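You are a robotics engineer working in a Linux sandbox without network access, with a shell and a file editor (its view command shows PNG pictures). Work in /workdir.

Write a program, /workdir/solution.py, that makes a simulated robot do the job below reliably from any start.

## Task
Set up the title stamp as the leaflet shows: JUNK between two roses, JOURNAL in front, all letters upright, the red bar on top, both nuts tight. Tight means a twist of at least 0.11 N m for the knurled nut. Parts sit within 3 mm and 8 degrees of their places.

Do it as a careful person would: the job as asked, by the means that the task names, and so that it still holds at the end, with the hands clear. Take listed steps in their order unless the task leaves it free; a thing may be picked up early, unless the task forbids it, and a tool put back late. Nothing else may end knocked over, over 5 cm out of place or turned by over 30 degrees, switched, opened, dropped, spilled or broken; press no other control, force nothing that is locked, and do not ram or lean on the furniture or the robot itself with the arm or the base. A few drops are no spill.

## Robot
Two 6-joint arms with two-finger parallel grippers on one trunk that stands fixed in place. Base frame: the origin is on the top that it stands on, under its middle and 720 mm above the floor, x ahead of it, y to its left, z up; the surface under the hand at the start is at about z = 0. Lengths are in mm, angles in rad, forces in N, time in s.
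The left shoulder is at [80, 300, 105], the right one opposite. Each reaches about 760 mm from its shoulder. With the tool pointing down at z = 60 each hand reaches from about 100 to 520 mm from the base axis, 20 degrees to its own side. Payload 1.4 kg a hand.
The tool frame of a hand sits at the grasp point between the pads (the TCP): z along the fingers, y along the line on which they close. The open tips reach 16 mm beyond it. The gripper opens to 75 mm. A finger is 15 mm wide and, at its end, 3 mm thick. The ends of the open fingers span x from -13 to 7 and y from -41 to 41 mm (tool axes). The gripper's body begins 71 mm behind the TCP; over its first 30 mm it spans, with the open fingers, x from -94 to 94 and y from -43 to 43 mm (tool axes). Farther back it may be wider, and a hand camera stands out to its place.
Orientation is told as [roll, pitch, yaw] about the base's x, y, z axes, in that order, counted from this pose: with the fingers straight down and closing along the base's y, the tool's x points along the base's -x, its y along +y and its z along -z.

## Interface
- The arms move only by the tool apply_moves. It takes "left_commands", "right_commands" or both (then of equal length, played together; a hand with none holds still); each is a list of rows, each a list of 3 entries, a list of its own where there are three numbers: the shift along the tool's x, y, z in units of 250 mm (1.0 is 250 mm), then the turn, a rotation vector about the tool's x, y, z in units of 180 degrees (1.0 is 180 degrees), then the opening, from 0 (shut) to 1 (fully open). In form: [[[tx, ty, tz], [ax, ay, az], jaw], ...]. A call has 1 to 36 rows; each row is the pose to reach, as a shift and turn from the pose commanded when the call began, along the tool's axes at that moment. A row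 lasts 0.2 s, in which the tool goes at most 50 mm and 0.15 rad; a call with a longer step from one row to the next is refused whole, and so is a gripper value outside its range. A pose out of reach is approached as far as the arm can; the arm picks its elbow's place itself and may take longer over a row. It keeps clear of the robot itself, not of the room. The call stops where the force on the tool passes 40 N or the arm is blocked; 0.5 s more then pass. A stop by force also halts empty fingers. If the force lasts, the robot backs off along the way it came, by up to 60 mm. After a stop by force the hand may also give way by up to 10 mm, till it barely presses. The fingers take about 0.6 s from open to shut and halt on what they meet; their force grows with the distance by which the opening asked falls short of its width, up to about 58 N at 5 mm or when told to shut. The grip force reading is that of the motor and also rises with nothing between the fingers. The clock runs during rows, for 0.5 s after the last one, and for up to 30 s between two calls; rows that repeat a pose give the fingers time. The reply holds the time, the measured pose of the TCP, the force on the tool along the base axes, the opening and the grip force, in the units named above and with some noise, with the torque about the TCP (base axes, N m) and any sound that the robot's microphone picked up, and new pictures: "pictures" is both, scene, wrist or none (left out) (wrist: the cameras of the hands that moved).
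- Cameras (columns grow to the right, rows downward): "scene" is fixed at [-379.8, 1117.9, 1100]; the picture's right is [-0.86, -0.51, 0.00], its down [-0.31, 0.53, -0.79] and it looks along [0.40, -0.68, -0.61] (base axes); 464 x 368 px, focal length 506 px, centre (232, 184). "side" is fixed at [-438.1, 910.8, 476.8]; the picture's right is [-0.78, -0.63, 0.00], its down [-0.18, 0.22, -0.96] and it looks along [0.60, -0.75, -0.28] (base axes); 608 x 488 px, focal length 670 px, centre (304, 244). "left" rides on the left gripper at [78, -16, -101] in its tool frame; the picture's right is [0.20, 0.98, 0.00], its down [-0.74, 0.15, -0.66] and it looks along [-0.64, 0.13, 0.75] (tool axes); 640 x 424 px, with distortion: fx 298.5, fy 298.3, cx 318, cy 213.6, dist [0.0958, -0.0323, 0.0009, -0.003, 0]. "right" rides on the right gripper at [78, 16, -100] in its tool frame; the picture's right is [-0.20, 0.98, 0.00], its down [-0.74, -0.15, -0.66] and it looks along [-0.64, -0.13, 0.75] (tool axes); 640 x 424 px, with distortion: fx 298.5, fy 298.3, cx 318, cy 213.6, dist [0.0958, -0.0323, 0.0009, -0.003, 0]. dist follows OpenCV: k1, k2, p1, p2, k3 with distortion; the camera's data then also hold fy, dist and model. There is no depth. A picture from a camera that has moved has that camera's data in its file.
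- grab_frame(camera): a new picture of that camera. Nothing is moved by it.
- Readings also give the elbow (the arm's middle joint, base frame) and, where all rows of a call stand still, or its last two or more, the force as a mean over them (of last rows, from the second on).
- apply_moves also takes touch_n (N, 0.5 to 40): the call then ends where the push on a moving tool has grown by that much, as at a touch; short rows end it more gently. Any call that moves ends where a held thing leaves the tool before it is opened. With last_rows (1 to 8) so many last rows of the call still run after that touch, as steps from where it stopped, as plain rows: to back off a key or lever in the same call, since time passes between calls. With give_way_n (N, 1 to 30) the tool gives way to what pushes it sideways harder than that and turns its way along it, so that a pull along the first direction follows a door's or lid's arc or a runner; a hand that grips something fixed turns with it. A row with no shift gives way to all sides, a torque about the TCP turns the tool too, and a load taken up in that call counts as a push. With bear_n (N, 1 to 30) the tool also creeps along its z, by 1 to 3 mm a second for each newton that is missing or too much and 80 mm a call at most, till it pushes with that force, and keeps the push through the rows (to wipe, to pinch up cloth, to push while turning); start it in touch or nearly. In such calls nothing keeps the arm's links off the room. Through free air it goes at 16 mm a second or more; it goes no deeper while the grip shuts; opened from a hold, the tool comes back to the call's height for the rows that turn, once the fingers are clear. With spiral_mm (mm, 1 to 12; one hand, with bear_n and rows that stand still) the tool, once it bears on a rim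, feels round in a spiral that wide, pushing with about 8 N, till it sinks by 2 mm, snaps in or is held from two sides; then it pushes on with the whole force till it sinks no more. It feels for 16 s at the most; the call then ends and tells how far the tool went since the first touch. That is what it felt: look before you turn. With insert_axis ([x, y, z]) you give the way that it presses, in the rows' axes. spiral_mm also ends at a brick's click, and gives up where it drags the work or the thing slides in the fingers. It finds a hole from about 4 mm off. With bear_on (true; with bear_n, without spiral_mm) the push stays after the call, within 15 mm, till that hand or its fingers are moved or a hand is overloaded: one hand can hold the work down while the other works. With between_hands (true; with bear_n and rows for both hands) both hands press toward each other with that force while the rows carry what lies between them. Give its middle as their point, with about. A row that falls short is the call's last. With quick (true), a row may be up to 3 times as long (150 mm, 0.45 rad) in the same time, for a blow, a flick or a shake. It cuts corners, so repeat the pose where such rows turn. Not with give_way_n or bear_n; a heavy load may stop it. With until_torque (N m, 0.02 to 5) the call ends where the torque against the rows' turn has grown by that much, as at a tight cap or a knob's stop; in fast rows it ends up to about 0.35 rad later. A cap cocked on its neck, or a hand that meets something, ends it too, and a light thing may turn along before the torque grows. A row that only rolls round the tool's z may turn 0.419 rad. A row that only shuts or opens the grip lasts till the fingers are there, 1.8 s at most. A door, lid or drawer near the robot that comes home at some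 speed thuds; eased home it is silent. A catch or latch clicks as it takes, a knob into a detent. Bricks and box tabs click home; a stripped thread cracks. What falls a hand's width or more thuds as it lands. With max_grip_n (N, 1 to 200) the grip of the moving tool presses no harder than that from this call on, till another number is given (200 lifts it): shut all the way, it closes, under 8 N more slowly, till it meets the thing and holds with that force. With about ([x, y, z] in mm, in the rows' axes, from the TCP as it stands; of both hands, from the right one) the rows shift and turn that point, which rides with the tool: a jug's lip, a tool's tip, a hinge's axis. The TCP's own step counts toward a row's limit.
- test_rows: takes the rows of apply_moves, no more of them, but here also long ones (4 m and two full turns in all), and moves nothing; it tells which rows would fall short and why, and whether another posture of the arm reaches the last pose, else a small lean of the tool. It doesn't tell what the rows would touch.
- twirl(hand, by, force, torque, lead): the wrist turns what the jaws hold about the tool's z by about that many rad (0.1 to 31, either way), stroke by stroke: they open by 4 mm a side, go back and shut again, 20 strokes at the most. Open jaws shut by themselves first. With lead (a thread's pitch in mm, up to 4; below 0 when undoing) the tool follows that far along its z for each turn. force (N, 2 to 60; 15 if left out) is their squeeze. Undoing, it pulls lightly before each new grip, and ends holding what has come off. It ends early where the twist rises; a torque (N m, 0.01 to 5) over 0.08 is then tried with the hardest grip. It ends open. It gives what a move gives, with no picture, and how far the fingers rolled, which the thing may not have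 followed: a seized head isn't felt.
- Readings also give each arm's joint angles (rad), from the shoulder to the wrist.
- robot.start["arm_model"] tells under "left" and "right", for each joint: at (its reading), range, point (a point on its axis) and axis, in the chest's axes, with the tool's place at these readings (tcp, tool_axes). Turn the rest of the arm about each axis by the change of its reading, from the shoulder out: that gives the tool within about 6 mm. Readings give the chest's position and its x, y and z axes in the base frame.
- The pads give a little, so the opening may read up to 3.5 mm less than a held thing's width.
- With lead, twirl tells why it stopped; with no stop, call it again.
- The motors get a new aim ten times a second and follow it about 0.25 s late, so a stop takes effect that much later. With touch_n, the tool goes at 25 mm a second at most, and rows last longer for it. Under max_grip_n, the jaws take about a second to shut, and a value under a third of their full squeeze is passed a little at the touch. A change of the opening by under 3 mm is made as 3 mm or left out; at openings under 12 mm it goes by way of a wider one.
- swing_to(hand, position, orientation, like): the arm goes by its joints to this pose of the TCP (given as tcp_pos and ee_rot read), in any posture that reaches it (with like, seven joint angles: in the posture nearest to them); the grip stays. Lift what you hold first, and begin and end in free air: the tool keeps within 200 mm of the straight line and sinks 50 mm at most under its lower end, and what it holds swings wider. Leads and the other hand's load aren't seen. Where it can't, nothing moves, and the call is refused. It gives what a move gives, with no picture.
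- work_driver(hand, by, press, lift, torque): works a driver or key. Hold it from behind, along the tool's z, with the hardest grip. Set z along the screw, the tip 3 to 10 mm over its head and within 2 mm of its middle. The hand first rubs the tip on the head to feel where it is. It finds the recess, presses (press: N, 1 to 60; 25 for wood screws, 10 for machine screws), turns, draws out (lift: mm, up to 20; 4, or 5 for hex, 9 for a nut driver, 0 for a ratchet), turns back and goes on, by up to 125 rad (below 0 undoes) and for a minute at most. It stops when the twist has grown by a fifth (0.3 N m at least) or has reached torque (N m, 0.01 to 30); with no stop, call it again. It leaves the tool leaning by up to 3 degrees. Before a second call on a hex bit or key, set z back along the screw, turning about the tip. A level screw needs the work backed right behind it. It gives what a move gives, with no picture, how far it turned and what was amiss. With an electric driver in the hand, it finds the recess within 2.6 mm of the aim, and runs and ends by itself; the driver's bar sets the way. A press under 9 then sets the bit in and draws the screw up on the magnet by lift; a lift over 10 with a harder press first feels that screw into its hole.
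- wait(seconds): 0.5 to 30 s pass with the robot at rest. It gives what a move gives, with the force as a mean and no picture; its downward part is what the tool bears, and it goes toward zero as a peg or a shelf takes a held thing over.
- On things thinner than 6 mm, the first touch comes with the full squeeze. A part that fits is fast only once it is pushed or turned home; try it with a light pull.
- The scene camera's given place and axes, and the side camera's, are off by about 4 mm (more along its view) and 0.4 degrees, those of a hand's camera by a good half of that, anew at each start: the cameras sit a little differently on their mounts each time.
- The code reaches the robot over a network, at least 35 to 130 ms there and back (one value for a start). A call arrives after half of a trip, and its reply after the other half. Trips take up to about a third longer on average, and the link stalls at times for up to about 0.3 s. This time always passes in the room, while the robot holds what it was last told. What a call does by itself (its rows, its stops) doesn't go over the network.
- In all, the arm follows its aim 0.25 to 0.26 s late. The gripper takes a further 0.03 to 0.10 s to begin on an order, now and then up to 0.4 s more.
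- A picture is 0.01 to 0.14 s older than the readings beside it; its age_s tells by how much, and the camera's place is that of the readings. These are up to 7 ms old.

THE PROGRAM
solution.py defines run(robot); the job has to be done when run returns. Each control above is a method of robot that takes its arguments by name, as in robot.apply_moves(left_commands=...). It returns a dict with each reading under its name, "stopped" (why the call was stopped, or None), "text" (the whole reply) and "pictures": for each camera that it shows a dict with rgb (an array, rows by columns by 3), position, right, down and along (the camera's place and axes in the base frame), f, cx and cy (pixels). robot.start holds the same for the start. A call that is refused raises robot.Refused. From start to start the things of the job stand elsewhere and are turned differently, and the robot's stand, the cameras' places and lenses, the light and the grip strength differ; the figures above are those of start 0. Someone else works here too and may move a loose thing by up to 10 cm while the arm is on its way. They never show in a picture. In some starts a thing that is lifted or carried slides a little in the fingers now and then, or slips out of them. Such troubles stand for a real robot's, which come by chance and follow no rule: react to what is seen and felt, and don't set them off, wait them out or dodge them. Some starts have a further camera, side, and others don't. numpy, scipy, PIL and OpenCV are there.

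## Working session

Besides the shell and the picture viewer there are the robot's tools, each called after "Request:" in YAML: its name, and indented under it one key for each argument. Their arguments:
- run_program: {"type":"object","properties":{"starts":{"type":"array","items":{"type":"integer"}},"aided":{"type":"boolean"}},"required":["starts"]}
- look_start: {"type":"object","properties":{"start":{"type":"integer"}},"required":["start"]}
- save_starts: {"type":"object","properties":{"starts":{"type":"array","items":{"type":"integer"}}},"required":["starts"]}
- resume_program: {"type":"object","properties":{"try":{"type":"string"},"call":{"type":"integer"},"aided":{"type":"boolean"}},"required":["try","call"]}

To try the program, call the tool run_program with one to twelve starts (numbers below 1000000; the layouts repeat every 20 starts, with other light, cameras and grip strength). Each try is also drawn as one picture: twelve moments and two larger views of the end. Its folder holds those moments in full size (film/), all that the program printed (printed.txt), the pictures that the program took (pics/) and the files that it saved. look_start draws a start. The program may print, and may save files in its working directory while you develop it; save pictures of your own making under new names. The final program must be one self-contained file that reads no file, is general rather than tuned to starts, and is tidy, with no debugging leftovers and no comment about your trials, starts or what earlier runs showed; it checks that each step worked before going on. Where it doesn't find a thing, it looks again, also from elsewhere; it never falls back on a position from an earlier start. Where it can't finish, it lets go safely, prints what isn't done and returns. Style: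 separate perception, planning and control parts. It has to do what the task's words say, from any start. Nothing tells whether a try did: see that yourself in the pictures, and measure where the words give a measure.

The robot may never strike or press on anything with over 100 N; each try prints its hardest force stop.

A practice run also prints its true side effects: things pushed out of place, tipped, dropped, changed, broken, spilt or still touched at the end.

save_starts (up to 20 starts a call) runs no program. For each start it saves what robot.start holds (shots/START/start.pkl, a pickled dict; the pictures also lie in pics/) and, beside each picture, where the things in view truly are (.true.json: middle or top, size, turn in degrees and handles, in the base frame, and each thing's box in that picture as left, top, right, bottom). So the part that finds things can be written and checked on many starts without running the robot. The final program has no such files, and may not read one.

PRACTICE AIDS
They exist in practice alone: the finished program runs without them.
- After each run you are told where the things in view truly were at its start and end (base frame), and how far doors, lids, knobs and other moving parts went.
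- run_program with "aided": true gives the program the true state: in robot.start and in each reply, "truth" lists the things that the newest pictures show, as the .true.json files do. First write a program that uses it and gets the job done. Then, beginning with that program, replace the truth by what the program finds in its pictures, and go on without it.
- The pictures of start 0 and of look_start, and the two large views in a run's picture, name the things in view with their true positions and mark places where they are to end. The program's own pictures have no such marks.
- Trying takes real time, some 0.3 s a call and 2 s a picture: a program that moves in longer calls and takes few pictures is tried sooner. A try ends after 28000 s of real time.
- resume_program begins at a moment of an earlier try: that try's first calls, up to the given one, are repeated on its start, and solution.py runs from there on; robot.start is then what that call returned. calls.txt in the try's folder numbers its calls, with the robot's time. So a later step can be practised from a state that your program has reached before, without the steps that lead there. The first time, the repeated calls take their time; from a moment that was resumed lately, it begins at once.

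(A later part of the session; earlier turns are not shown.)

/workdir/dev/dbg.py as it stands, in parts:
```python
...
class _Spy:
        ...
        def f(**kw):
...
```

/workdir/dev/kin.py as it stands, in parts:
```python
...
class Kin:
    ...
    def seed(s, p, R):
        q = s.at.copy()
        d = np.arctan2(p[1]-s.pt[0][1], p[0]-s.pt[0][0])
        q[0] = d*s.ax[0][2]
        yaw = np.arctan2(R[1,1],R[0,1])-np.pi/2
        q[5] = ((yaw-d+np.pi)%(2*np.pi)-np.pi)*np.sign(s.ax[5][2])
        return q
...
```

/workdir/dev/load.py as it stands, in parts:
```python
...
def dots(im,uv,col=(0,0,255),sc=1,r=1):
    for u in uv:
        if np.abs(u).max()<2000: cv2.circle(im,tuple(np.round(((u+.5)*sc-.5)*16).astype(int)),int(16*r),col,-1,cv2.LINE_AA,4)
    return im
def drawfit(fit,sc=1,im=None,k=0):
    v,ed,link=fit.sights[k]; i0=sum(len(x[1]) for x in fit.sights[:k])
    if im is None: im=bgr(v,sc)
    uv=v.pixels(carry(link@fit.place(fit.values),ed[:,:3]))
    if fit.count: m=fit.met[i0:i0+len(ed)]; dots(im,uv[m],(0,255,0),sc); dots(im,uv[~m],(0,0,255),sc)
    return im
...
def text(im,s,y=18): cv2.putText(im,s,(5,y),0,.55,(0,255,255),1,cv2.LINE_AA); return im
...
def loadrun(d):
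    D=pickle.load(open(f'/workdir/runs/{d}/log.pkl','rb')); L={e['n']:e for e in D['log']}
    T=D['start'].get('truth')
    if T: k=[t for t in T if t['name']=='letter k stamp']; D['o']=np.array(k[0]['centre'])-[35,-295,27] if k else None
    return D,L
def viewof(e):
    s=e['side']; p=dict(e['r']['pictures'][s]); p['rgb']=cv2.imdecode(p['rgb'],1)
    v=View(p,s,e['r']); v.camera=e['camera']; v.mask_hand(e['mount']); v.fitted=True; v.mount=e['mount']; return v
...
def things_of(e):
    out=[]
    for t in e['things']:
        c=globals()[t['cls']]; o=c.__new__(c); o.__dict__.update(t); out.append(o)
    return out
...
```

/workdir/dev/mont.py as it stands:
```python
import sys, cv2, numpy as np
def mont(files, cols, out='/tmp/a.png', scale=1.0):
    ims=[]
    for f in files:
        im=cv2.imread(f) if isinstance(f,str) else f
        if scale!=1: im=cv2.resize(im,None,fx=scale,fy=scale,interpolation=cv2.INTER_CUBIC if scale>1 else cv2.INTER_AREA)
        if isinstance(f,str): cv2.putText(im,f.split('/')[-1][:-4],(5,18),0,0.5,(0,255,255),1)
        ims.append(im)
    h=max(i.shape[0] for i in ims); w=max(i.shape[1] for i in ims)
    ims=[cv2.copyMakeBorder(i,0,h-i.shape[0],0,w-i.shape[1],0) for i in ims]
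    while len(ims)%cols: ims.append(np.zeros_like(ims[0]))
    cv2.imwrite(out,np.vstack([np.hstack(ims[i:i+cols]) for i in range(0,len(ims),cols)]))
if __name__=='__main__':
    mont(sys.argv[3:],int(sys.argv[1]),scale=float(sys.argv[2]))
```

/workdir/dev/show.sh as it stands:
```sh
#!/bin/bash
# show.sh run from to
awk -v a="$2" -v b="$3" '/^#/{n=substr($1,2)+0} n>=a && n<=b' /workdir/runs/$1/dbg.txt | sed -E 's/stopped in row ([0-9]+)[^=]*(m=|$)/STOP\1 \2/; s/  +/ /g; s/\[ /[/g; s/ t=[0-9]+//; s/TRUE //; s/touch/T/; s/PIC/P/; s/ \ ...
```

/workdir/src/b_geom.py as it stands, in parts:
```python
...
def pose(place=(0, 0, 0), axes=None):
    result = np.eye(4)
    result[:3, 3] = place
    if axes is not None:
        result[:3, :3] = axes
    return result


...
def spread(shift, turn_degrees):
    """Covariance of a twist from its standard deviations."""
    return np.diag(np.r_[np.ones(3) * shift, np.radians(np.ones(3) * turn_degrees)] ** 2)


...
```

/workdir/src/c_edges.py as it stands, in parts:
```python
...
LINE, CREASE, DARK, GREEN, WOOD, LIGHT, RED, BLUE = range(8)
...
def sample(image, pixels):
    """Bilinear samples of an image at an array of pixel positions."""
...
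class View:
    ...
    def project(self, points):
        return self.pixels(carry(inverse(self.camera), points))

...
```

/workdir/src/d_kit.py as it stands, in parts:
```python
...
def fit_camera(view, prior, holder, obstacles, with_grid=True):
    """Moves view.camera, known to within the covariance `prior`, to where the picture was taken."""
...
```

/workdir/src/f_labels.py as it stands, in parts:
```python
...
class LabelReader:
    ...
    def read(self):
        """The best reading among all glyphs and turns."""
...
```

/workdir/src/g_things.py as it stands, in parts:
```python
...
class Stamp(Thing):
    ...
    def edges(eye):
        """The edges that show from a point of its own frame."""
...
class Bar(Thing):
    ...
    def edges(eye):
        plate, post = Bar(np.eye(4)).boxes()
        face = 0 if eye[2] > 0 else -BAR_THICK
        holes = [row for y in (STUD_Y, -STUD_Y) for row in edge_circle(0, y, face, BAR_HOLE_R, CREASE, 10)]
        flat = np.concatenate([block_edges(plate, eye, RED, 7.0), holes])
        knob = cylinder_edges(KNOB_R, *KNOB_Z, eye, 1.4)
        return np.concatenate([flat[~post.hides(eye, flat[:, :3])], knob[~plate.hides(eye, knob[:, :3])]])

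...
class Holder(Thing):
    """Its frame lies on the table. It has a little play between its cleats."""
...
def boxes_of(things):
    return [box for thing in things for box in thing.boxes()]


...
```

```bash
cd /workdir; dev/show.sh 021_start31 72 86 150; cat src/c_edges.py | sed -n 120,251p
```

```text
#83 l [-41.5 344.1 140.1] y=-3 [0.1 -0.2] F=[-1.4,0.9,-1.2] w=20.2 
#84 r P [-30.9 -300.8 79.4] y=-1 [0.3 -0.6] F=[1.4,-0.4,0.2] w=30.0 
SETBACK the stamp U isn't where it was
#85 r [-30.8 -299.9 79.7] y=-0 [0.1 -0.4] F=[-0.2,0.0,0.0] w=38.0 
#86 r P [-32.1 -300.7 97.7] y=-0 [0.3 -0.6] F=[0.8,0.2,-1.1] w=38.0 
    rows, axes = [], np.eye(3)
    for (i, j), signs in itertools.product(((0, 1), (0, 2), (1, 2)), itertools.product((1, -1), repeat=2)):
        normals = axes[[i, j]] * np.array(signs)[:, None]
        centre, along = box.middle[:3, 3] + normals.sum(0) * box.half, axes[3 - i - j] * box.half
        shown = normals @ (eye - centre) > 0
        if shown.any():
            rows += edge_line(centre - along, centre + along, normals.sum(0), CREASE if shown.all() else kind, piece)
    return np.array(rows)


def cylinder_edges(radius, bottom, top, eye, chamfer=0.0, count=24, kind=CREASE):
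    """The rims and outlines of an upright cylinder round the origin that show from the eye."""
    parts = []
    for z, sign in ((top, 1), (bottom, -1)):
        rim = np.array(edge_circle(0, 0, z - sign * chamfer / 2, radius - chamfer / 2, CREASE, count))
        parts.append(rim if (eye[2] - z) * sign > 0 else rim[facing(rim, eye)])
    bearing, opening = np.arctan2(eye[1], eye[0]), np.arccos(min(1.0, radius / np.hypot(*eye[:2])))
    for angle in (bearing + opening, bearing - opening):
        x, y = radius * np.cos(angle), radius * np.sin(angle)
        parts.append(edge_line((x, y, bottom), (x, y, top), (x / radius, y / radius, 0), kind, 2.0))
    return np.concatenate(parts)


def trace_edges(view, to_camera, edges, reach):
    """Searches across each edge: its normal in the picture, and the offsets and strengths of candidates."""
    middle, ahead, behind, outside = (view.pixels(carry(to_camera, edges[:, :3] + extra))
                                      for extra in (0, edges[:, 3:6], -edges[:, 3:6], 0.5 * edges[:, 6:9]))
    along = (ahead - behind) / 2
    normal = along[:, ::-1] * (-1, 1) / (np.linalg.norm(along, axis=1, keepdims=True) + 1e-9)
    normal *= np.where(((outside - middle) * normal).sum(1) < 0, -1, 1)[:, None]
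    step = 0.5
    offsets = np.arange(-reach - 3, reach + 3.01, step)
    strip = (middle[:, None, None] + offsets[:, None, None] * normal[:, None, None]
             + np.linspace(-0.9, 0.9, 9)[:, None] * along[:, None, None])
    profile = sample(view.image, strip).mean(2)
    level = ndimage.gaussian_filter1d(profile.mean(2), 2.0 / step, axis=1) + 0.06
    kinds = edges[:, 9].astype(int)
    grey = profile.mean(2)
    ridge = 4 * (-ndimage.gaussian_filter1d(grey, 1.0 / step, axis=1, order=2) / step
                 - np.abs(ndimage.gaussian_filter1d(grey, 2.0 / step, axis=1, order=1))) / step
    slope = np.sqrt((ndimage.gaussian_filter1d(profile, 0.7 / step, axis=1, order=1) ** 2).mean(2)) / step
    score = np.where(kinds[:, None] == LINE, ridge, slope)
    tint = np.einsum("nmc,nc->nm", np.log(profile + 0.04), EDGE_COLOUR[kinds])
    change = ndimage.gaussian_filter1d(tint, 1.0 / step, axis=1, order=1)[:, 1:-1] / step
    plausible = np.where(kinds[:, None] <= CREASE, 1, np.clip(change / 0.015, 0, 1))
    left, peak, right = score[:, :-2], score[:, 1:-1], score[:, 2:]
    found = (peak > left) & (peak >= right) & (peak > 0) & (np.abs(offsets[1:-1]) <= reach)
    found &= view.shows(strip[:, 1:-1, 4])
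    strength = np.where(found, plausible * peak / level[:, 1:-1], 0)
    place = offsets[1:-1] + 0.5 * step * (left - right) / np.minimum(left - 2 * peak + right, -1e-9)
    best = np.argsort(-strength, axis=1)[:, :2 + int(reach / 8)]
    strength, place = np.take_along_axis(strength, best, 1), np.take_along_axis(place, best, 1)
    strength = strength ** 2 / (strength ** 2 + 0.03 ** 2 + 0.3 * strength[:, :1] ** 2)
    return normal, np.where(strength > 0, place, 0), strength


class EdgeFit:
    """Finds the parameters at which a model's edges lie on those of one or more pictures.

    sights: for each picture its view, the edges that it should show, and the transform from a
    common frame to its camera's. place maps the parameters, which are zero at first and have the
    covariance `prior`, to the model's pose in that frame. `support` tells how well the edges were met.
    """
    CLUTTER = 0.08

    def __init__(self, sights, place, prior):
        self.place, self.prior = place, prior
        self.values, self.covariance = np.zeros(len(prior)), prior
        self.support, self.count, self.score = 0.0, 0, -np.inf
        reach = None
        for _ in range(3):
            self.sights = [(view, edges[view.shows(view.pixels(carry(link @ place(self.values), edges[:, :3])))], link)
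                           for view, edges, link in sights]
            self.edges = np.concatenate([edges for _, edges, _ in self.sights])
            if len(self.edges) < 3:
                return
            reach = self._improve(reach)
            if reach <= 3:
                break
            reach = max(3.0, reach / 4)

    def _pixels(self, values):
        place = self.place(values)
        return np.concatenate([view.pixels(carry(link @ place, edges[:, :3])) for view, edges, link in self.sights])

    def _improve(self, reach):
        steps, here = 1e-3 * np.sqrt(np.diag(self.prior)), self._pixels(self.values)
        motion = np.stack([self._pixels(self.values + d) - here for d in np.diag(steps)], -1) / steps
        first = reach is None
        if first:
            wander = np.sqrt(np.einsum("nai,ij,naj->na", motion, self.prior, motion).max(1))
            reach = float(np.clip(3 * np.median(wander), 4, 48))
        traces = [trace_edges(view, link @ self.place(self.values), edges, reach)
                  for view, edges, link in self.sights if len(edges)]
        normal, places, strengths = map(np.concatenate, zip(*traces))
        jacobian = np.einsum("na,nai->ni", normal, motion)
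        blur = max(0.8, reach / 9) if first else max(0.8, reach / 4)
        guesses = np.zeros((1, len(steps)))
        if first:
            guesses = self._guesses(jacobian, places, strengths, reach, blur)
        information = np.linalg.inv(self.prior)
        for sigma in np.r_[np.geomspace(blur, max(0.5, blur / 3), 9), [max(0.5, blur / 3)] * 2]:
            misses = (guesses @ jacobian.T)[:, :, None] - places
            match = strengths * np.exp(-0.5 * (misses / sigma) ** 2)
            total = match.sum(2)
            weights = match / (total + self.CLUTTER)[:, :, None] * np.sqrt(strengths) / sigma ** 2
            normal_matrix = (jacobian.T * weights.sum(2)[:, None]) @ jacobian + information
            pull = (weights * places).sum(2) @ jacobian - information @ self.values
            ends = guesses + self.values
            scores = np.log1p(total / self.CLUTTER).sum(1) - 0.5 * ((ends @ information) * ends).sum(1)
            guesses = np.linalg.solve(normal_matrix, pull[:, :, None])[:, :, 0]
        best = scores.argmax()
        self.values = self.values + guesses[best]
        self.covariance = np.linalg.inv(normal_matrix[best])
        self.met = total[best] > 0.2
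        self.support, self.count, self.score = self.met.mean(), int(self.met.sum()), scores[best]
        return reach

    def _guesses(self, jacobian, places, strengths, reach, blur):
        """The most promising of many draws from the prior."""
        offsets = np.arange(-reach, reach + 0.1, 0.5)
        bumps = strengths[:, None] * np.exp(-0.5 * ((offsets[:, None] - places[:, None]) / (1.3 * blur)) ** 2)
        table = np.pad(np.log1p(bumps.max(2) / (3 * self.CLUTTER)), ((0, 0), (1, 1))).astype(np.float32)
        draws = np.random.default_rng(0).standard_normal((int(250 * reach), len(self.prior)))
        draws[0] = 0
        guesses = draws @ np.linalg.cholesky(self.prior).T
        some = np.arange(0, len(table), 1 + len(table) // 350)
        columns = np.clip((guesses @ jacobian[some].T + reach) * 2 + 1.5, 0, table.shape[1] - 1).astype(int)
        scores = table[some, columns].sum(1) - 0.25 * (draws ** 2).sum(1)
        return guesses[np.argsort(-scores)[:int(6 + reach)]]
```

```bash
cd /workdir; cat > /tmp/f6.py <<'E'
exec(open('/workdir/dev/load.py').read())
D,L=loadrun(sys.argv[1]); o=D['o']; side=sys.argv[2]; ims=[]
for n,e in L.items():
    if e.get('side')==side and e.get('camera') is not None and n<=int(sys.argv[3]):
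        r=e['r']; d=e['tool'][:3,3]-(np.array(r[side+'_tcp_pos'])-o)
        print(n,e['tool'][:3,3].round(0),d.round(1),end=' ; ')
for n in map(int,sys.argv[4:]):
    v=viewof(L[n]); h=Holder(); fit=fit_camera(v,spread(.5,.15),h,boxes_of(things_of(L[n]))); print('\n',n,fit.support,fit.count)
    v=viewof(L[n]); im=drawfit(fit)
    for t in things_of(L[n]): dots(im,v.project(t.pose[None,:3,3]),(255,0,255),r=3)
    ims.append(text(im,str(n)))
if ims: mont(ims,2)
E
python3 /tmp/f6.py 021_start31 right 100 84 86
```

```text
3 [ 270. -111.  149.] [274.4 -23.1   1.5] ; 4 [   5. -266.  134.] [-20.3   0.2   0. ] ; 5 [   8. -169.  131.] [-0.3  1.4 -0.9] ; 6 [ 102. -121.  132.] [ 0.1  0.4 -0.6] ; 7 [ 88.  -2. 128.] [-0.6  2.3 -1.1] ; 84 [ -31. -301.   79.] [-20.2  -0.2   0.1] ; 86 [ -32. -301.   98.] [-20.3  -0.4   0.1] ; 87 [ -26. -298.  130.] [-15.9  -3.5  -0.7] ; 89 [ -31. -295.  131.] [-18.9  -0.9   0. ] ; 90 [ -30. -298.  130.] [-21.8  -1.9   1.2] ; 91 [ -23. -312.  130.] [-15.9  -3.9  -0.8] ; 93 [ -29. -314.  131.] [-18.5   0.1  -0.2] ; 94 [ -29. -319.  130.] [-23.   -2.1   0.8] ; 95 [ -35. -224.  129.] [-15.6  -3.1  -0.7] ; 97 [ -35. -224.  130.] [-20.6   0.3  -0.1] ; 98 [ -24. -231.  130.] [-20.5  -4.6   0.8] ; 
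 84 0.44495412844036697 97

 86 0.43775100401606426 109
```

```bash
cd /workdir; python3 /tmp/f6.py 021_start31 right 4 4 84 | tail -4
```

```text
3 [ 270. -111.  149.] [274.4 -23.1   1.5] ; 4 [   5. -266.  134.] [-20.3   0.2   0. ] ; 
 4 0.43424317617866004 175

 84 0.44495412844036697 97
```

View /tmp/a.png

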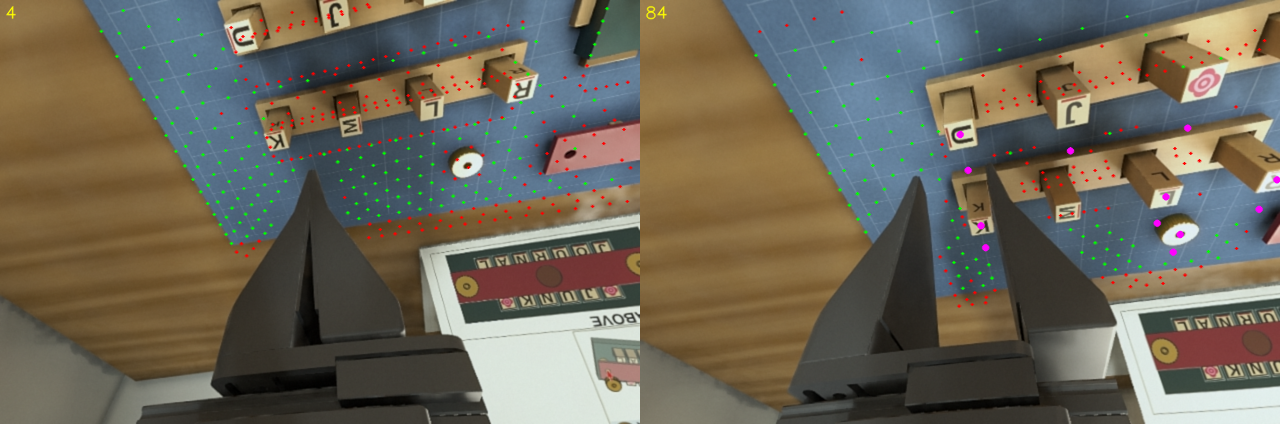

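```bash
cd /workdir; cat > /tmp/f7.py <<'E'
exec(open('/workdir/dev/load.py').read())
import random
def solid(fit):
    m=fit.edges[:,9]!=LINE
    return (fit.met[m].mean() if fit.count and m.any() else 0), int(m.sum())
R=[]
for d in sys.argv[1:]:
    D,L=loadrun(d); E=[e for n,e in L.items() if e.get('camera') is not None and n>3 and n<700]; random.seed(0)
    for e in random.sample(E,min(45,len(E))):
        h=Holder(); h.pose=e['holder']; B=boxes_of(things_of(e)); v=viewof(e); c=v.camera; row=[]
        for sh in ((0,0,0),(20,0,0),(-20,0,0),(0,20,0),(0,-20,0)):
            v.camera=pose(sh)@c; f=fit_camera(v,spread(.7,.2),h,B); row+=[solid(f)[0]]
            if not any(sh): k=solid(f)[1]; su=f.support
        R.append((d,e['n'],k,su,row,e['tool'][:3,3].round()))
    del D,L
own=np.array([r[4][0] for r in R]); alt=np.array([max(r[4][1:]) for r in R])
print('own',np.percentile(own,[0,1,5,20,50]),'alt',np.percentile(alt,[50,80,95,99,100]),'n',np.percentile([r[2] for r in R],[0,1,5,50]))
for r in sorted(R,key=lambda r:r[4][0]-max(r[4][1:]))[:14]: print(r[0],r[1],r[2],round(r[3],2),np.round(r[4],2),r[5])
E
OMP_NUM_THREADS=1 python3 /tmp/f7.py 021_start19 021_start22 021_start24 021_start28 021_start34 021_start26 020_start{3,12,15} & OMP_NUM_THREADS=1 python3 /tmp/f7.py 021_start31 > /tmp/o31.txt; wait; head -8 /tmp/o31.txt
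```

```text
own [0.   0.65 0.74 0.78 0.85] alt [0.69 0.75 0.83 0.94 1.  ] n [  0.   15.7  35.5 132. ]
020_start15 285 29 0.78 [0.79 0.   0.   0.86 0.81] [108.   2.  49.]
021_start28 516 73 0.66 [0.63 0.2  0.46 0.69 0.67] [129. -81.  25.]
021_start22 214 0 0.93 [0. 0. 0. 0. 0.] [ 106. -271.   77.]
021_start34 369 22 0.92 [1.   0.04 0.1  0.96 1.  ] [132.   2.  72.]
021_start26 270 14 0.97 [1.   0.   0.   0.87 1.  ] [ 103. -249.   24.]
021_start26 100 50 0.9 [1.   0.   0.07 0.98 1.  ] [120.  43. 128.]
021_start22 70 134 0.75 [0.76 0.08 0.07 0.76 0.68] [20.  5. 55.]
021_start34 484 39 0.83 [0.74 0.   0.06 0.66 0.74] [ 107. -137.   48.]
021_start28 85 130 0.73 [0.75 0.03 0.06 0.7  0.74] [21. 12. 56.]
021_start26 239 119 0.89 [0.87 0.07 0.05 0.69 0.86] [  36. -149.   54.]
021_start19 285 30 0.79 [0.83 0.   0.   0.81 0.81] [108.   1.  47.]
021_start22 253 67 0.76 [0.79 0.03 0.08 0.76 0.77] [-21. -35.  54.]
021_start22 52 132 0.8 [0.75 0.14 0.15 0.73 0.61] [ 36. 151.  80.]
021_start34 347 97 0.79 [0.87 0.01 0.2  0.84 0.77] [-22. -38.  78.]
own [0.   0.02 0.07 0.25 0.81] alt [0.73 0.88 0.95 0.97 0.98] n [ 26.    29.08  57.6  180.  ]
021_start31 293 114 0.4 [0.04 0.94 0.04 0.03 0.01] [ -64. -230.  131.]
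021_start31 644 26 0.47 [0.   0.88 0.03 0.04 0.03] [ 107. -274.   75.]
021_start31 391 57 0.43 [0.11 0.97 0.07 0.11 0.06] [ -44. -201.   54.]
021_start31 308 113 0.43 [0.09 0.95 0.03 0.02 0.01] [ -86. -314.  131.]
021_start31 417 120 0.47 [0.09 0.94 0.13 0.01 0.01] [  47. -220.  129.]
021_start31 636 61 0.46 [0.13 0.98 0.08 0.19 0.08] [ 122. -258.   49.]
021_start31 659 110 0.2 [0.06 0.89 0.09 0.06 0.08] [ 121. -288.   53.]
```

```bash
cd /workdir; dev/show.sh 021_start17 222 262 130 | cut -c1-100; free -g | head -2; du -sh runs; df -h /workdir | tail -1
```

```text
#222 r P [35. -150.5 53.9] y=90 [-0.3 -0.2] F=[-1.6,-1.2,1.2] w=13.2 
#223 r P [36. -149.5 101.2] y=90 [-0.1 0.] F=[0.2,-0.2,-1.1] w=13.2 m=[36.1 -142.9 53.3] d=[-0. -1.1
NOTE DROP stamp R at [13. -92.4 121.9]
#224 r [12.9 -93.1 122.1] y=92 [-0.2 -0.1] F=[-0.4,-2.0,-0.8] w=13.2 
#225 r [13. -93.2 122.3] y=91 [-0.2 -0.1] F=[-0.4,-1.3,-0.3] w=17.1 
#226 r [13. -93.2 122.4] y=91 [-0.2 -0.2] F=[-0.3,0.8,-0.5] w=0.0 
#227 r P [-24.2 -6.1 106.2] y=90 [-0.2 -0.3] F=[-1.5,-1.6,-1.1] w=0.0 m=[-24.1 0.8 58.3] d=[111.1 -7
SETBACK the stamp R slipped out
#228 r [-23.4 -6. 104.2] y=90 [-0.2 -0.] F=[1.3,2.9,1.0] w=8.1 
#229 r P [-24.9 -7.4 104.2] y=90 [-0.1 -0.] F=[0.8,0.8,0.4] w=8.1 
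#230 r [-65. -371.3 140.6] y=1 [-0.1 -0.2] F=[0.9,0.8,-0.4] w=8.1 
#231 l P [-21.9 5.5 130.6] y=-116 [0.1 -0.1] F=[-1.0,2.9,-2.3] w=1.1 
#232 l P [-26.5 3.4 129.2] y=-55 [0. 0.] F=[1.3,-0.1,-0.2] w=1.1 
#233 l P [-28.2 1.7 129.3] y=9 [0.2 0.1] F=[2.0,-2.7,1.7] w=1.1 
#234 l P [-21.6 52.1 129.4] y=-111 [-0.3 0.] F=[2.7,-1.8,1.0] w=1.1 
#235 l P [-28.2 46.9 131.2] y=-49 [-0. -0.2] F=[-2.5,1.9,-1.2] w=1.1 
#236 l P [-29.2 44.9 128.6] y=14 [0.4 0.] F=[2.4,-2.1,1.3] w=1.1 
#237 l P [-21. -39.7 129.8] y=-120 [2.4 -1.5] F=[-1.2,0.7,-0.8] w=1.1 
#238 l P [-26.7 -40.2 127.8] y=-59 [0.4 -5.7] F=[-1.2,1.1,-1.3] w=1.1 
#239 l P [-29.8 -44.1 129.6] y=4 [-2.6 -1.3] F=[-2.6,1.8,-1.8] w=1.1 
#240 l P [52.1 49.8 129.8] y=-102 [-0.2 0.] F=[1.7,-2.7,1.1] w=1.1 
#241 l P [46.5 48.4 131.2] y=-39 [0.1 -2.8] F=[2.6,-2.6,1.5] w=1.1 
#242 l P [45.5 43.7 129.4] y=24 [-0.2 -0.] F=[2.4,-2.3,1.2] w=1.1 
#243 l P [52.4 -39. 131.1] y=-111 [5.1 -2.6] F=[2.7,-2.8,0.3] w=1.1 
#244 l P [47.6 -40.5 129.5] y=-50 [0.3 -8.4] F=[2.4,-1.6,2.4] w=1.1 
#245 l P [45.2 -46.3 129.5] y=14 [-5.2 -2.6] F=[2.5,-0.9,-0.2] w=1.1 
#247 l P [-97. 48.7 129.7] y=-124 [0.1 -0.1] F=[0.7,-1.5,0.6] w=1.1 
#248 l P [-102.2 48.4 130.6] y=-62 [0.1 -0.3] F=[-0.5,0.6,-0.7] w=1.1 
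#250 l P [-103.2 45.6 130.6] y=1 [0.2 -0.] F=[1.0,-1.1,-0.4] w=1.1 
#252 l P [-94.7 -39.5 129.4] y=-132 [0.1 -0.] F=[-0.5,0.9,0.3] w=1.1 
#254 l P [-102.3 -41.3 129.7] y=-70 [0.2 -0.4] F=[0.1,-0.7,0.1] w=1.1 
#256 l P [-105.2 -44. 130.5] y=-7 [0.4 0.1] F=[0.4,-0.3,0.5] w=1.1 
#257 l P [-25.5 138.8 130.1] y=-96 [-0.2 -0.3] F=[0.3,-1.4,1.0] w=1.1 
#258 l P [-28.6 138.7 130.5] y=-33 [-0. -0.2] F=[-0.8,0.8,0.2] w=1.1 
#259 l P [-29.4 132.9 129.5] y=30 [0.1 -0.] F=[1.2,-1.1,1.0] w=1.1 
NOTE found stamp A at [-45.8 145.1 21.] tilt 0 missing 1>1 d=[11.8 -0.1 6.] tilt 34 vs 0
#260 l [-55.8 275.3 139.7] y=0 [-0.2 -0.] F=[1.7,0.0,0.9] w=1.1 
#261 r P [-28.1 -132.6 132.4] y=-15 [0.1 -0.1] F=[-2.7,-1.7,-1.8] w=0.0 
#262 r P [-29.3 -139.5 128.1] y=47 [0.2 0.4] F=[0.7,0.1,0.3] w=0.0 
               total        used        free      shared  buff/cache   available
Mem:               3           0           1           0           1           3
19G	runs
/dev/vda        252G   21G   61G  26% /
```

```bash
cd /workdir && wc -l src/*.py dev/*.py exp/*.py && cat src/a_head.py src/b_geom.py
```

```text
    54 src/a_head.py
   179 src/b_geom.py
   251 src/c_edges.py
   186 src/d_kit.py
    21 src/e_hand.py
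   173 src/f_labels.py
   252 src/g_things.py
   209 src/h_find.py
    53 src/m_scene.py
   337 src/n_plan.py
   179 src/p_arm.py
   258 src/q_skills.py
   199 src/z_run.py
   106 dev/ba.py
    25 dev/cam.py
    76 dev/dbg.py
    51 dev/kin.py
    32 dev/lib0.py
    33 dev/lib1.py
    63 dev/load.py
    14 dev/mont.py
    37 dev/sum.py
    43 exp/drop.py
    55 exp/flip.py
    29 exp/rec.py
    34 exp/self.py
  2949 total
"""Sets up the title stamp: thirteen stamps, the pressure bar and two knurled nuts.

The motors' readings are too rough for this work, so every wrist picture is fitted to a drawing
of the kit. That gives the hand's true pose in the kit frame, whose origin lies under the
holder's middle, with x away from the robot, y along the rows to the left and z up.
Lengths are in mm, angles in rad, and poses are 4 x 4 matrices.
"""
import collections
import contextlib
import copy
import functools
import itertools

import cv2
import numpy as np
from scipy import ndimage
from scipy.spatial.transform import Rotation

# ======================================================================================
# The kit and the hand
# ======================================================================================

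MAT_Z = 6.0
MAT_X, MAT_Y = (-95.0, 165.0), (-390.0, 390.0)
GRID_X, GRID_Y = np.arange(-84.9, 160, 20), np.arange(-379.9, 381, 20)
HOLDER_HALF, HOLDER_Z, HOLDER_PLAY = (38.0, 95.0), 22.0, 1.8
POCKET_HALF, PITCH, ROW_X = 8.4, 19.0, 21.0
STUD_Y, SHOULDER_R, SHOULDER_Z, THREAD_R, STUD_Z = 82.0, 6.5, 48.0, 3.0, 64.5
RACK_HALF, RACK_Z = (14.0, 90.0), 15.0
RACKS = [(x, y) for x in (-25.0, 35.0) for y in (220.0, -220.0)]
STAMP_HALF, STAMP_LENGTH, RUBBER_HALF, RUBBER_THICK = 7.0, 42.0, 6.3, 2.5
LABEL_Z = MAT_Z + STAMP_LENGTH
BAR_HALF, BAR_THICK, BAR_HOLE_R, BAR_RESTING_Z = (17.0, 95.0), 5.0, 3.4, 19.0
KNOB_R, NECK_R, KNOB_Z = 11.0, 7.0, (14.0, 29.0)        # heights above the bar's top
NUT_R, NUT_HOLE_R, NUT_HEIGHT = 12.0, 3.1, 11.0
PILOT, LEAD = 5.0, 1.0      # how far a nut slides onto its stud before the thread takes; the thread's pitch
BAR_SEATED_Z = SHOULDER_Z + BAR_THICK
NUT_STARTED_Z, NUT_DOWN_Z = STUD_Z - PILOT + NUT_HEIGHT, BAR_SEATED_Z + NUT_HEIGHT
# The cleats round the holder and the bar's stands: middle, half sizes and top.
BLOCKS = ([(x, y, (4, 15), 17) for x in (43, -43) for y in (73, -73)] + [(0, y, (20, 4), 17) for y in (100, -100)]
          + [(110, y, (14, 4), 14) for y in (50, -50)])

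EASEL_X, EASEL_LEAN = 180.0, 0.33       # the leaflet stands behind this, leaning back

BACK_ROW, FRONT_ROW = "*JUNK*", "JOURNAL"      # from the left; * is a rose
POCKETS = [(glyph, x, ((len(row) - 1) / 2 - i) * PITCH)
           for row, x in ((BACK_ROW, ROW_X), (FRONT_ROW, -ROW_X)) for i, glyph in enumerate(row)]

SIDES = {"left": 1, "right": -1}
FULL_OPENING = 75.0
# A finger in the tool frame: its side toward the camera, and at each z its far side and thickness.
FINGER_NEAR = 6.5
FINGER = [(16.0, -5.0, 3.0), (10.0, -10.0, 4.0), (-12.0, -30.0, 7.8), (-48.0, -63.0, 23.0), (-62.0, -75.0, 30.0)]

# ======================================================================================
# Geometry
# ======================================================================================

TOOL_DOWN = np.diag([-1.0, 1.0, -1.0])


def rotation(vector):
    return cv2.Rodrigues(np.array(vector, float))[0]


def turn_of(matrix):
    return Rotation.from_matrix(matrix[:3, :3]).as_rotvec()


def pose(place=(0, 0, 0), axes=None):
    result = np.eye(4)
    result[:3, 3] = place
    if axes is not None:
        result[:3, :3] = axes
    return result


def turned(vector):
    return pose(axes=rotation(vector))


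def level_pose(x, y, z, yaw=0.0):
    return pose((x, y, z), rotation((0, 0, yaw)))


def inverse(matrix):
    return np.linalg.inv(matrix)


def carry(matrix, points):
    return np.asarray(points, float) @ matrix[:3, :3].T + matrix[:3, 3]


def nudged(matrix, twist):
    """The pose shifted by twist[:3] and turned about its own origin by twist[3:] (outer axes)."""
    return pose(matrix[:3, 3] + twist[:3], rotation(twist[3:]) @ matrix[:3, :3])


def raised(matrix, height):
    return pose((0, 0, height)) @ matrix


def tool_pose(x, y, z, yaw=0.0, lean=0.0):
    """The hand pointing down, its camera looking along `yaw`, with the fingertips leant that way."""
    return pose((x, y, z), rotation((0, 0, yaw)) @ rotation((0, -lean, 0)) @ TOOL_DOWN)


def twist_to(start, goal):
    return np.r_[goal[:3, 3] - start[:3, 3], turn_of(goal[:3, :3] @ start[:3, :3].T)]


def yaw_of(matrix):
    return np.arctan2(matrix[1, 0] - matrix[0, 1], matrix[0, 0] + matrix[1, 1])


def tilt_of(matrix):
    return np.arccos(np.clip(matrix[2, 2], -1, 1))


def slant_of(tool):
    """How far the hand points away from straight down."""
    return np.pi - tilt_of(tool)


def aligning(direction, goal):
    """The least turn that brings one direction onto another."""
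    axis = np.cross(direction, goal)
    return axis * np.arctan2(np.linalg.norm(axis), np.dot(direction, goal)) / (np.linalg.norm(axis) + 1e-12)


def plan_distance(point, other):
    """The distance between two points as seen from above."""
    return np.linalg.norm(np.subtract(point[:2], other[:2]))


def wrapped(angle, period=2 * np.pi):
    return (angle + period / 2) % period - period / 2


def nearest_approach(point, direction, other_point, other_direction):
    """How far along each of two lines they come nearest, in their directions' lengths, and the gap there."""
    directions = np.c_[direction, -np.asarray(other_direction)]
    steps = np.linalg.lstsq(directions, other_point - point, rcond=None)[0]
    return steps, np.linalg.norm(point + directions @ steps - other_point)


def spread(shift, turn_degrees):
    """Covariance of a twist from its standard deviations."""
    return np.diag(np.r_[np.ones(3) * shift, np.radians(np.ones(3) * turn_degrees)] ** 2)


class Box:
    """A solid block: the pose of its middle and its half sizes."""

    def __init__(self, middle, half):
        self.middle, self.half = middle, np.array(half, float)
        reach = np.abs(middle[:3, :3]) @ self.half
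        self.low, self.high = middle[:3, 3] - reach, middle[:3, 3] + reach
        self.top = self.high[2]

    @classmethod
    def standing(cls, x, y, half, top, bottom=0.0):
        return cls(pose((x, y, (top + bottom) / 2)), (*half, (top - bottom) / 2))

    def hides(self, eye, points):
        """Which of the points lie behind the block as seen from the eye."""
        local = inverse(self.middle)
        start = carry(local, eye)
        rays = carry(local, points) - start + 1e-9
        one, other = (-self.half - start) / rays, (self.half - start) / rays
        enter, leave = np.minimum(one, other).max(-1), np.maximum(one, other).min(-1)
        return (enter < leave) & (leave > 0) & ((1 - enter) * np.linalg.norm(rays, axis=-1) > 1.0)

    def distance(self, points):
        """How far the points lie outside the block; negative inside."""
        beyond = np.abs(carry(inverse(self.middle), points)) - self.half
        return np.linalg.norm(np.maximum(beyond, 0), axis=-1) + np.minimum(beyond.max(-1), 0)

    def points(self, spacing=6.0):
        """A grid of points that fills the block."""
        steps = [np.linspace(-half, half, int(2 * half / spacing) + 2) for half in self.half]
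        return carry(self.middle, list(itertools.product(*steps)))


class Kinematics:
    """Forward and inverse kinematics of one arm, from the model that the robot gives."""

    def __init__(self, start, side):
        model = start["arm_model"][side]
        self.joints = [i for i, axis in enumerate(model["axis"]) if np.linalg.norm(axis) > 0.5]
        chest = pose(start["chest position"], np.transpose(start["chest axes"]))
        self.rest = np.array(model["at"])[self.joints]
        self.limits = np.array(model["range"])[self.joints]
        self.points = carry(chest, np.array(model["point"])[self.joints])
        axes = np.array(model["axis"])[self.joints] @ chest[:3, :3].T
        self.axes = axes / np.linalg.norm(axes, axis=1, keepdims=True)
        tool_axes = Rotation.from_matrix(np.transpose(model["tool_axes"])).as_matrix()
        self.tool = chest @ pose(model["tcp"], tool_axes)

    def chain(self, angles):
        """The tool's pose, and each joint's axis and a point on it."""
        link, axes, points = np.eye(4), [], []
        for axis, point, angle in zip(self.axes, self.points, angles - self.rest):
            axes.append(link[:3, :3] @ axis)
            points.append(carry(link, point))
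            turn = rotation(axis * angle)
            link = link @ pose(point - turn @ point, turn)
        return link @ self.tool, np.array(axes), np.array(points)

    def forward(self, angles):
        return self.chain(angles)[0]

    def solve(self, goal):
        """Joint angles for a pose, whatever their limits; None if the arm is too short."""
        bearing = np.arctan2(*(goal[:2, 3] - self.points[0, :2])[::-1])
        angles = self.rest.copy()
        angles[0] = bearing * self.axes[0, 2]
        angles[5] = wrapped(yaw_of(goal[:3, :3] @ TOOL_DOWN) - bearing) * np.sign(self.axes[5, 2])
        weight = np.array([1, 1, 1, 200, 200, 200.0])
        for _ in range(25):
            tool, axes, points = self.chain(angles)
            error = twist_to(tool, goal) * weight
            if np.linalg.norm(error) < 0.02:
                return angles
            jacobian = np.c_[np.cross(axes, tool[:3, 3] - points), axes].T * weight[:, None]
            step = np.linalg.solve(jacobian.T @ jacobian + np.eye(6), jacobian.T @ error)
            angles = angles + step * min(1.0, 0.4 / np.abs(step).max())
        return None

    def margin(self, angles):
        return min((angles - self.limits[:, 0]).min(), (self.limits[:, 1] - angles).min())
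```

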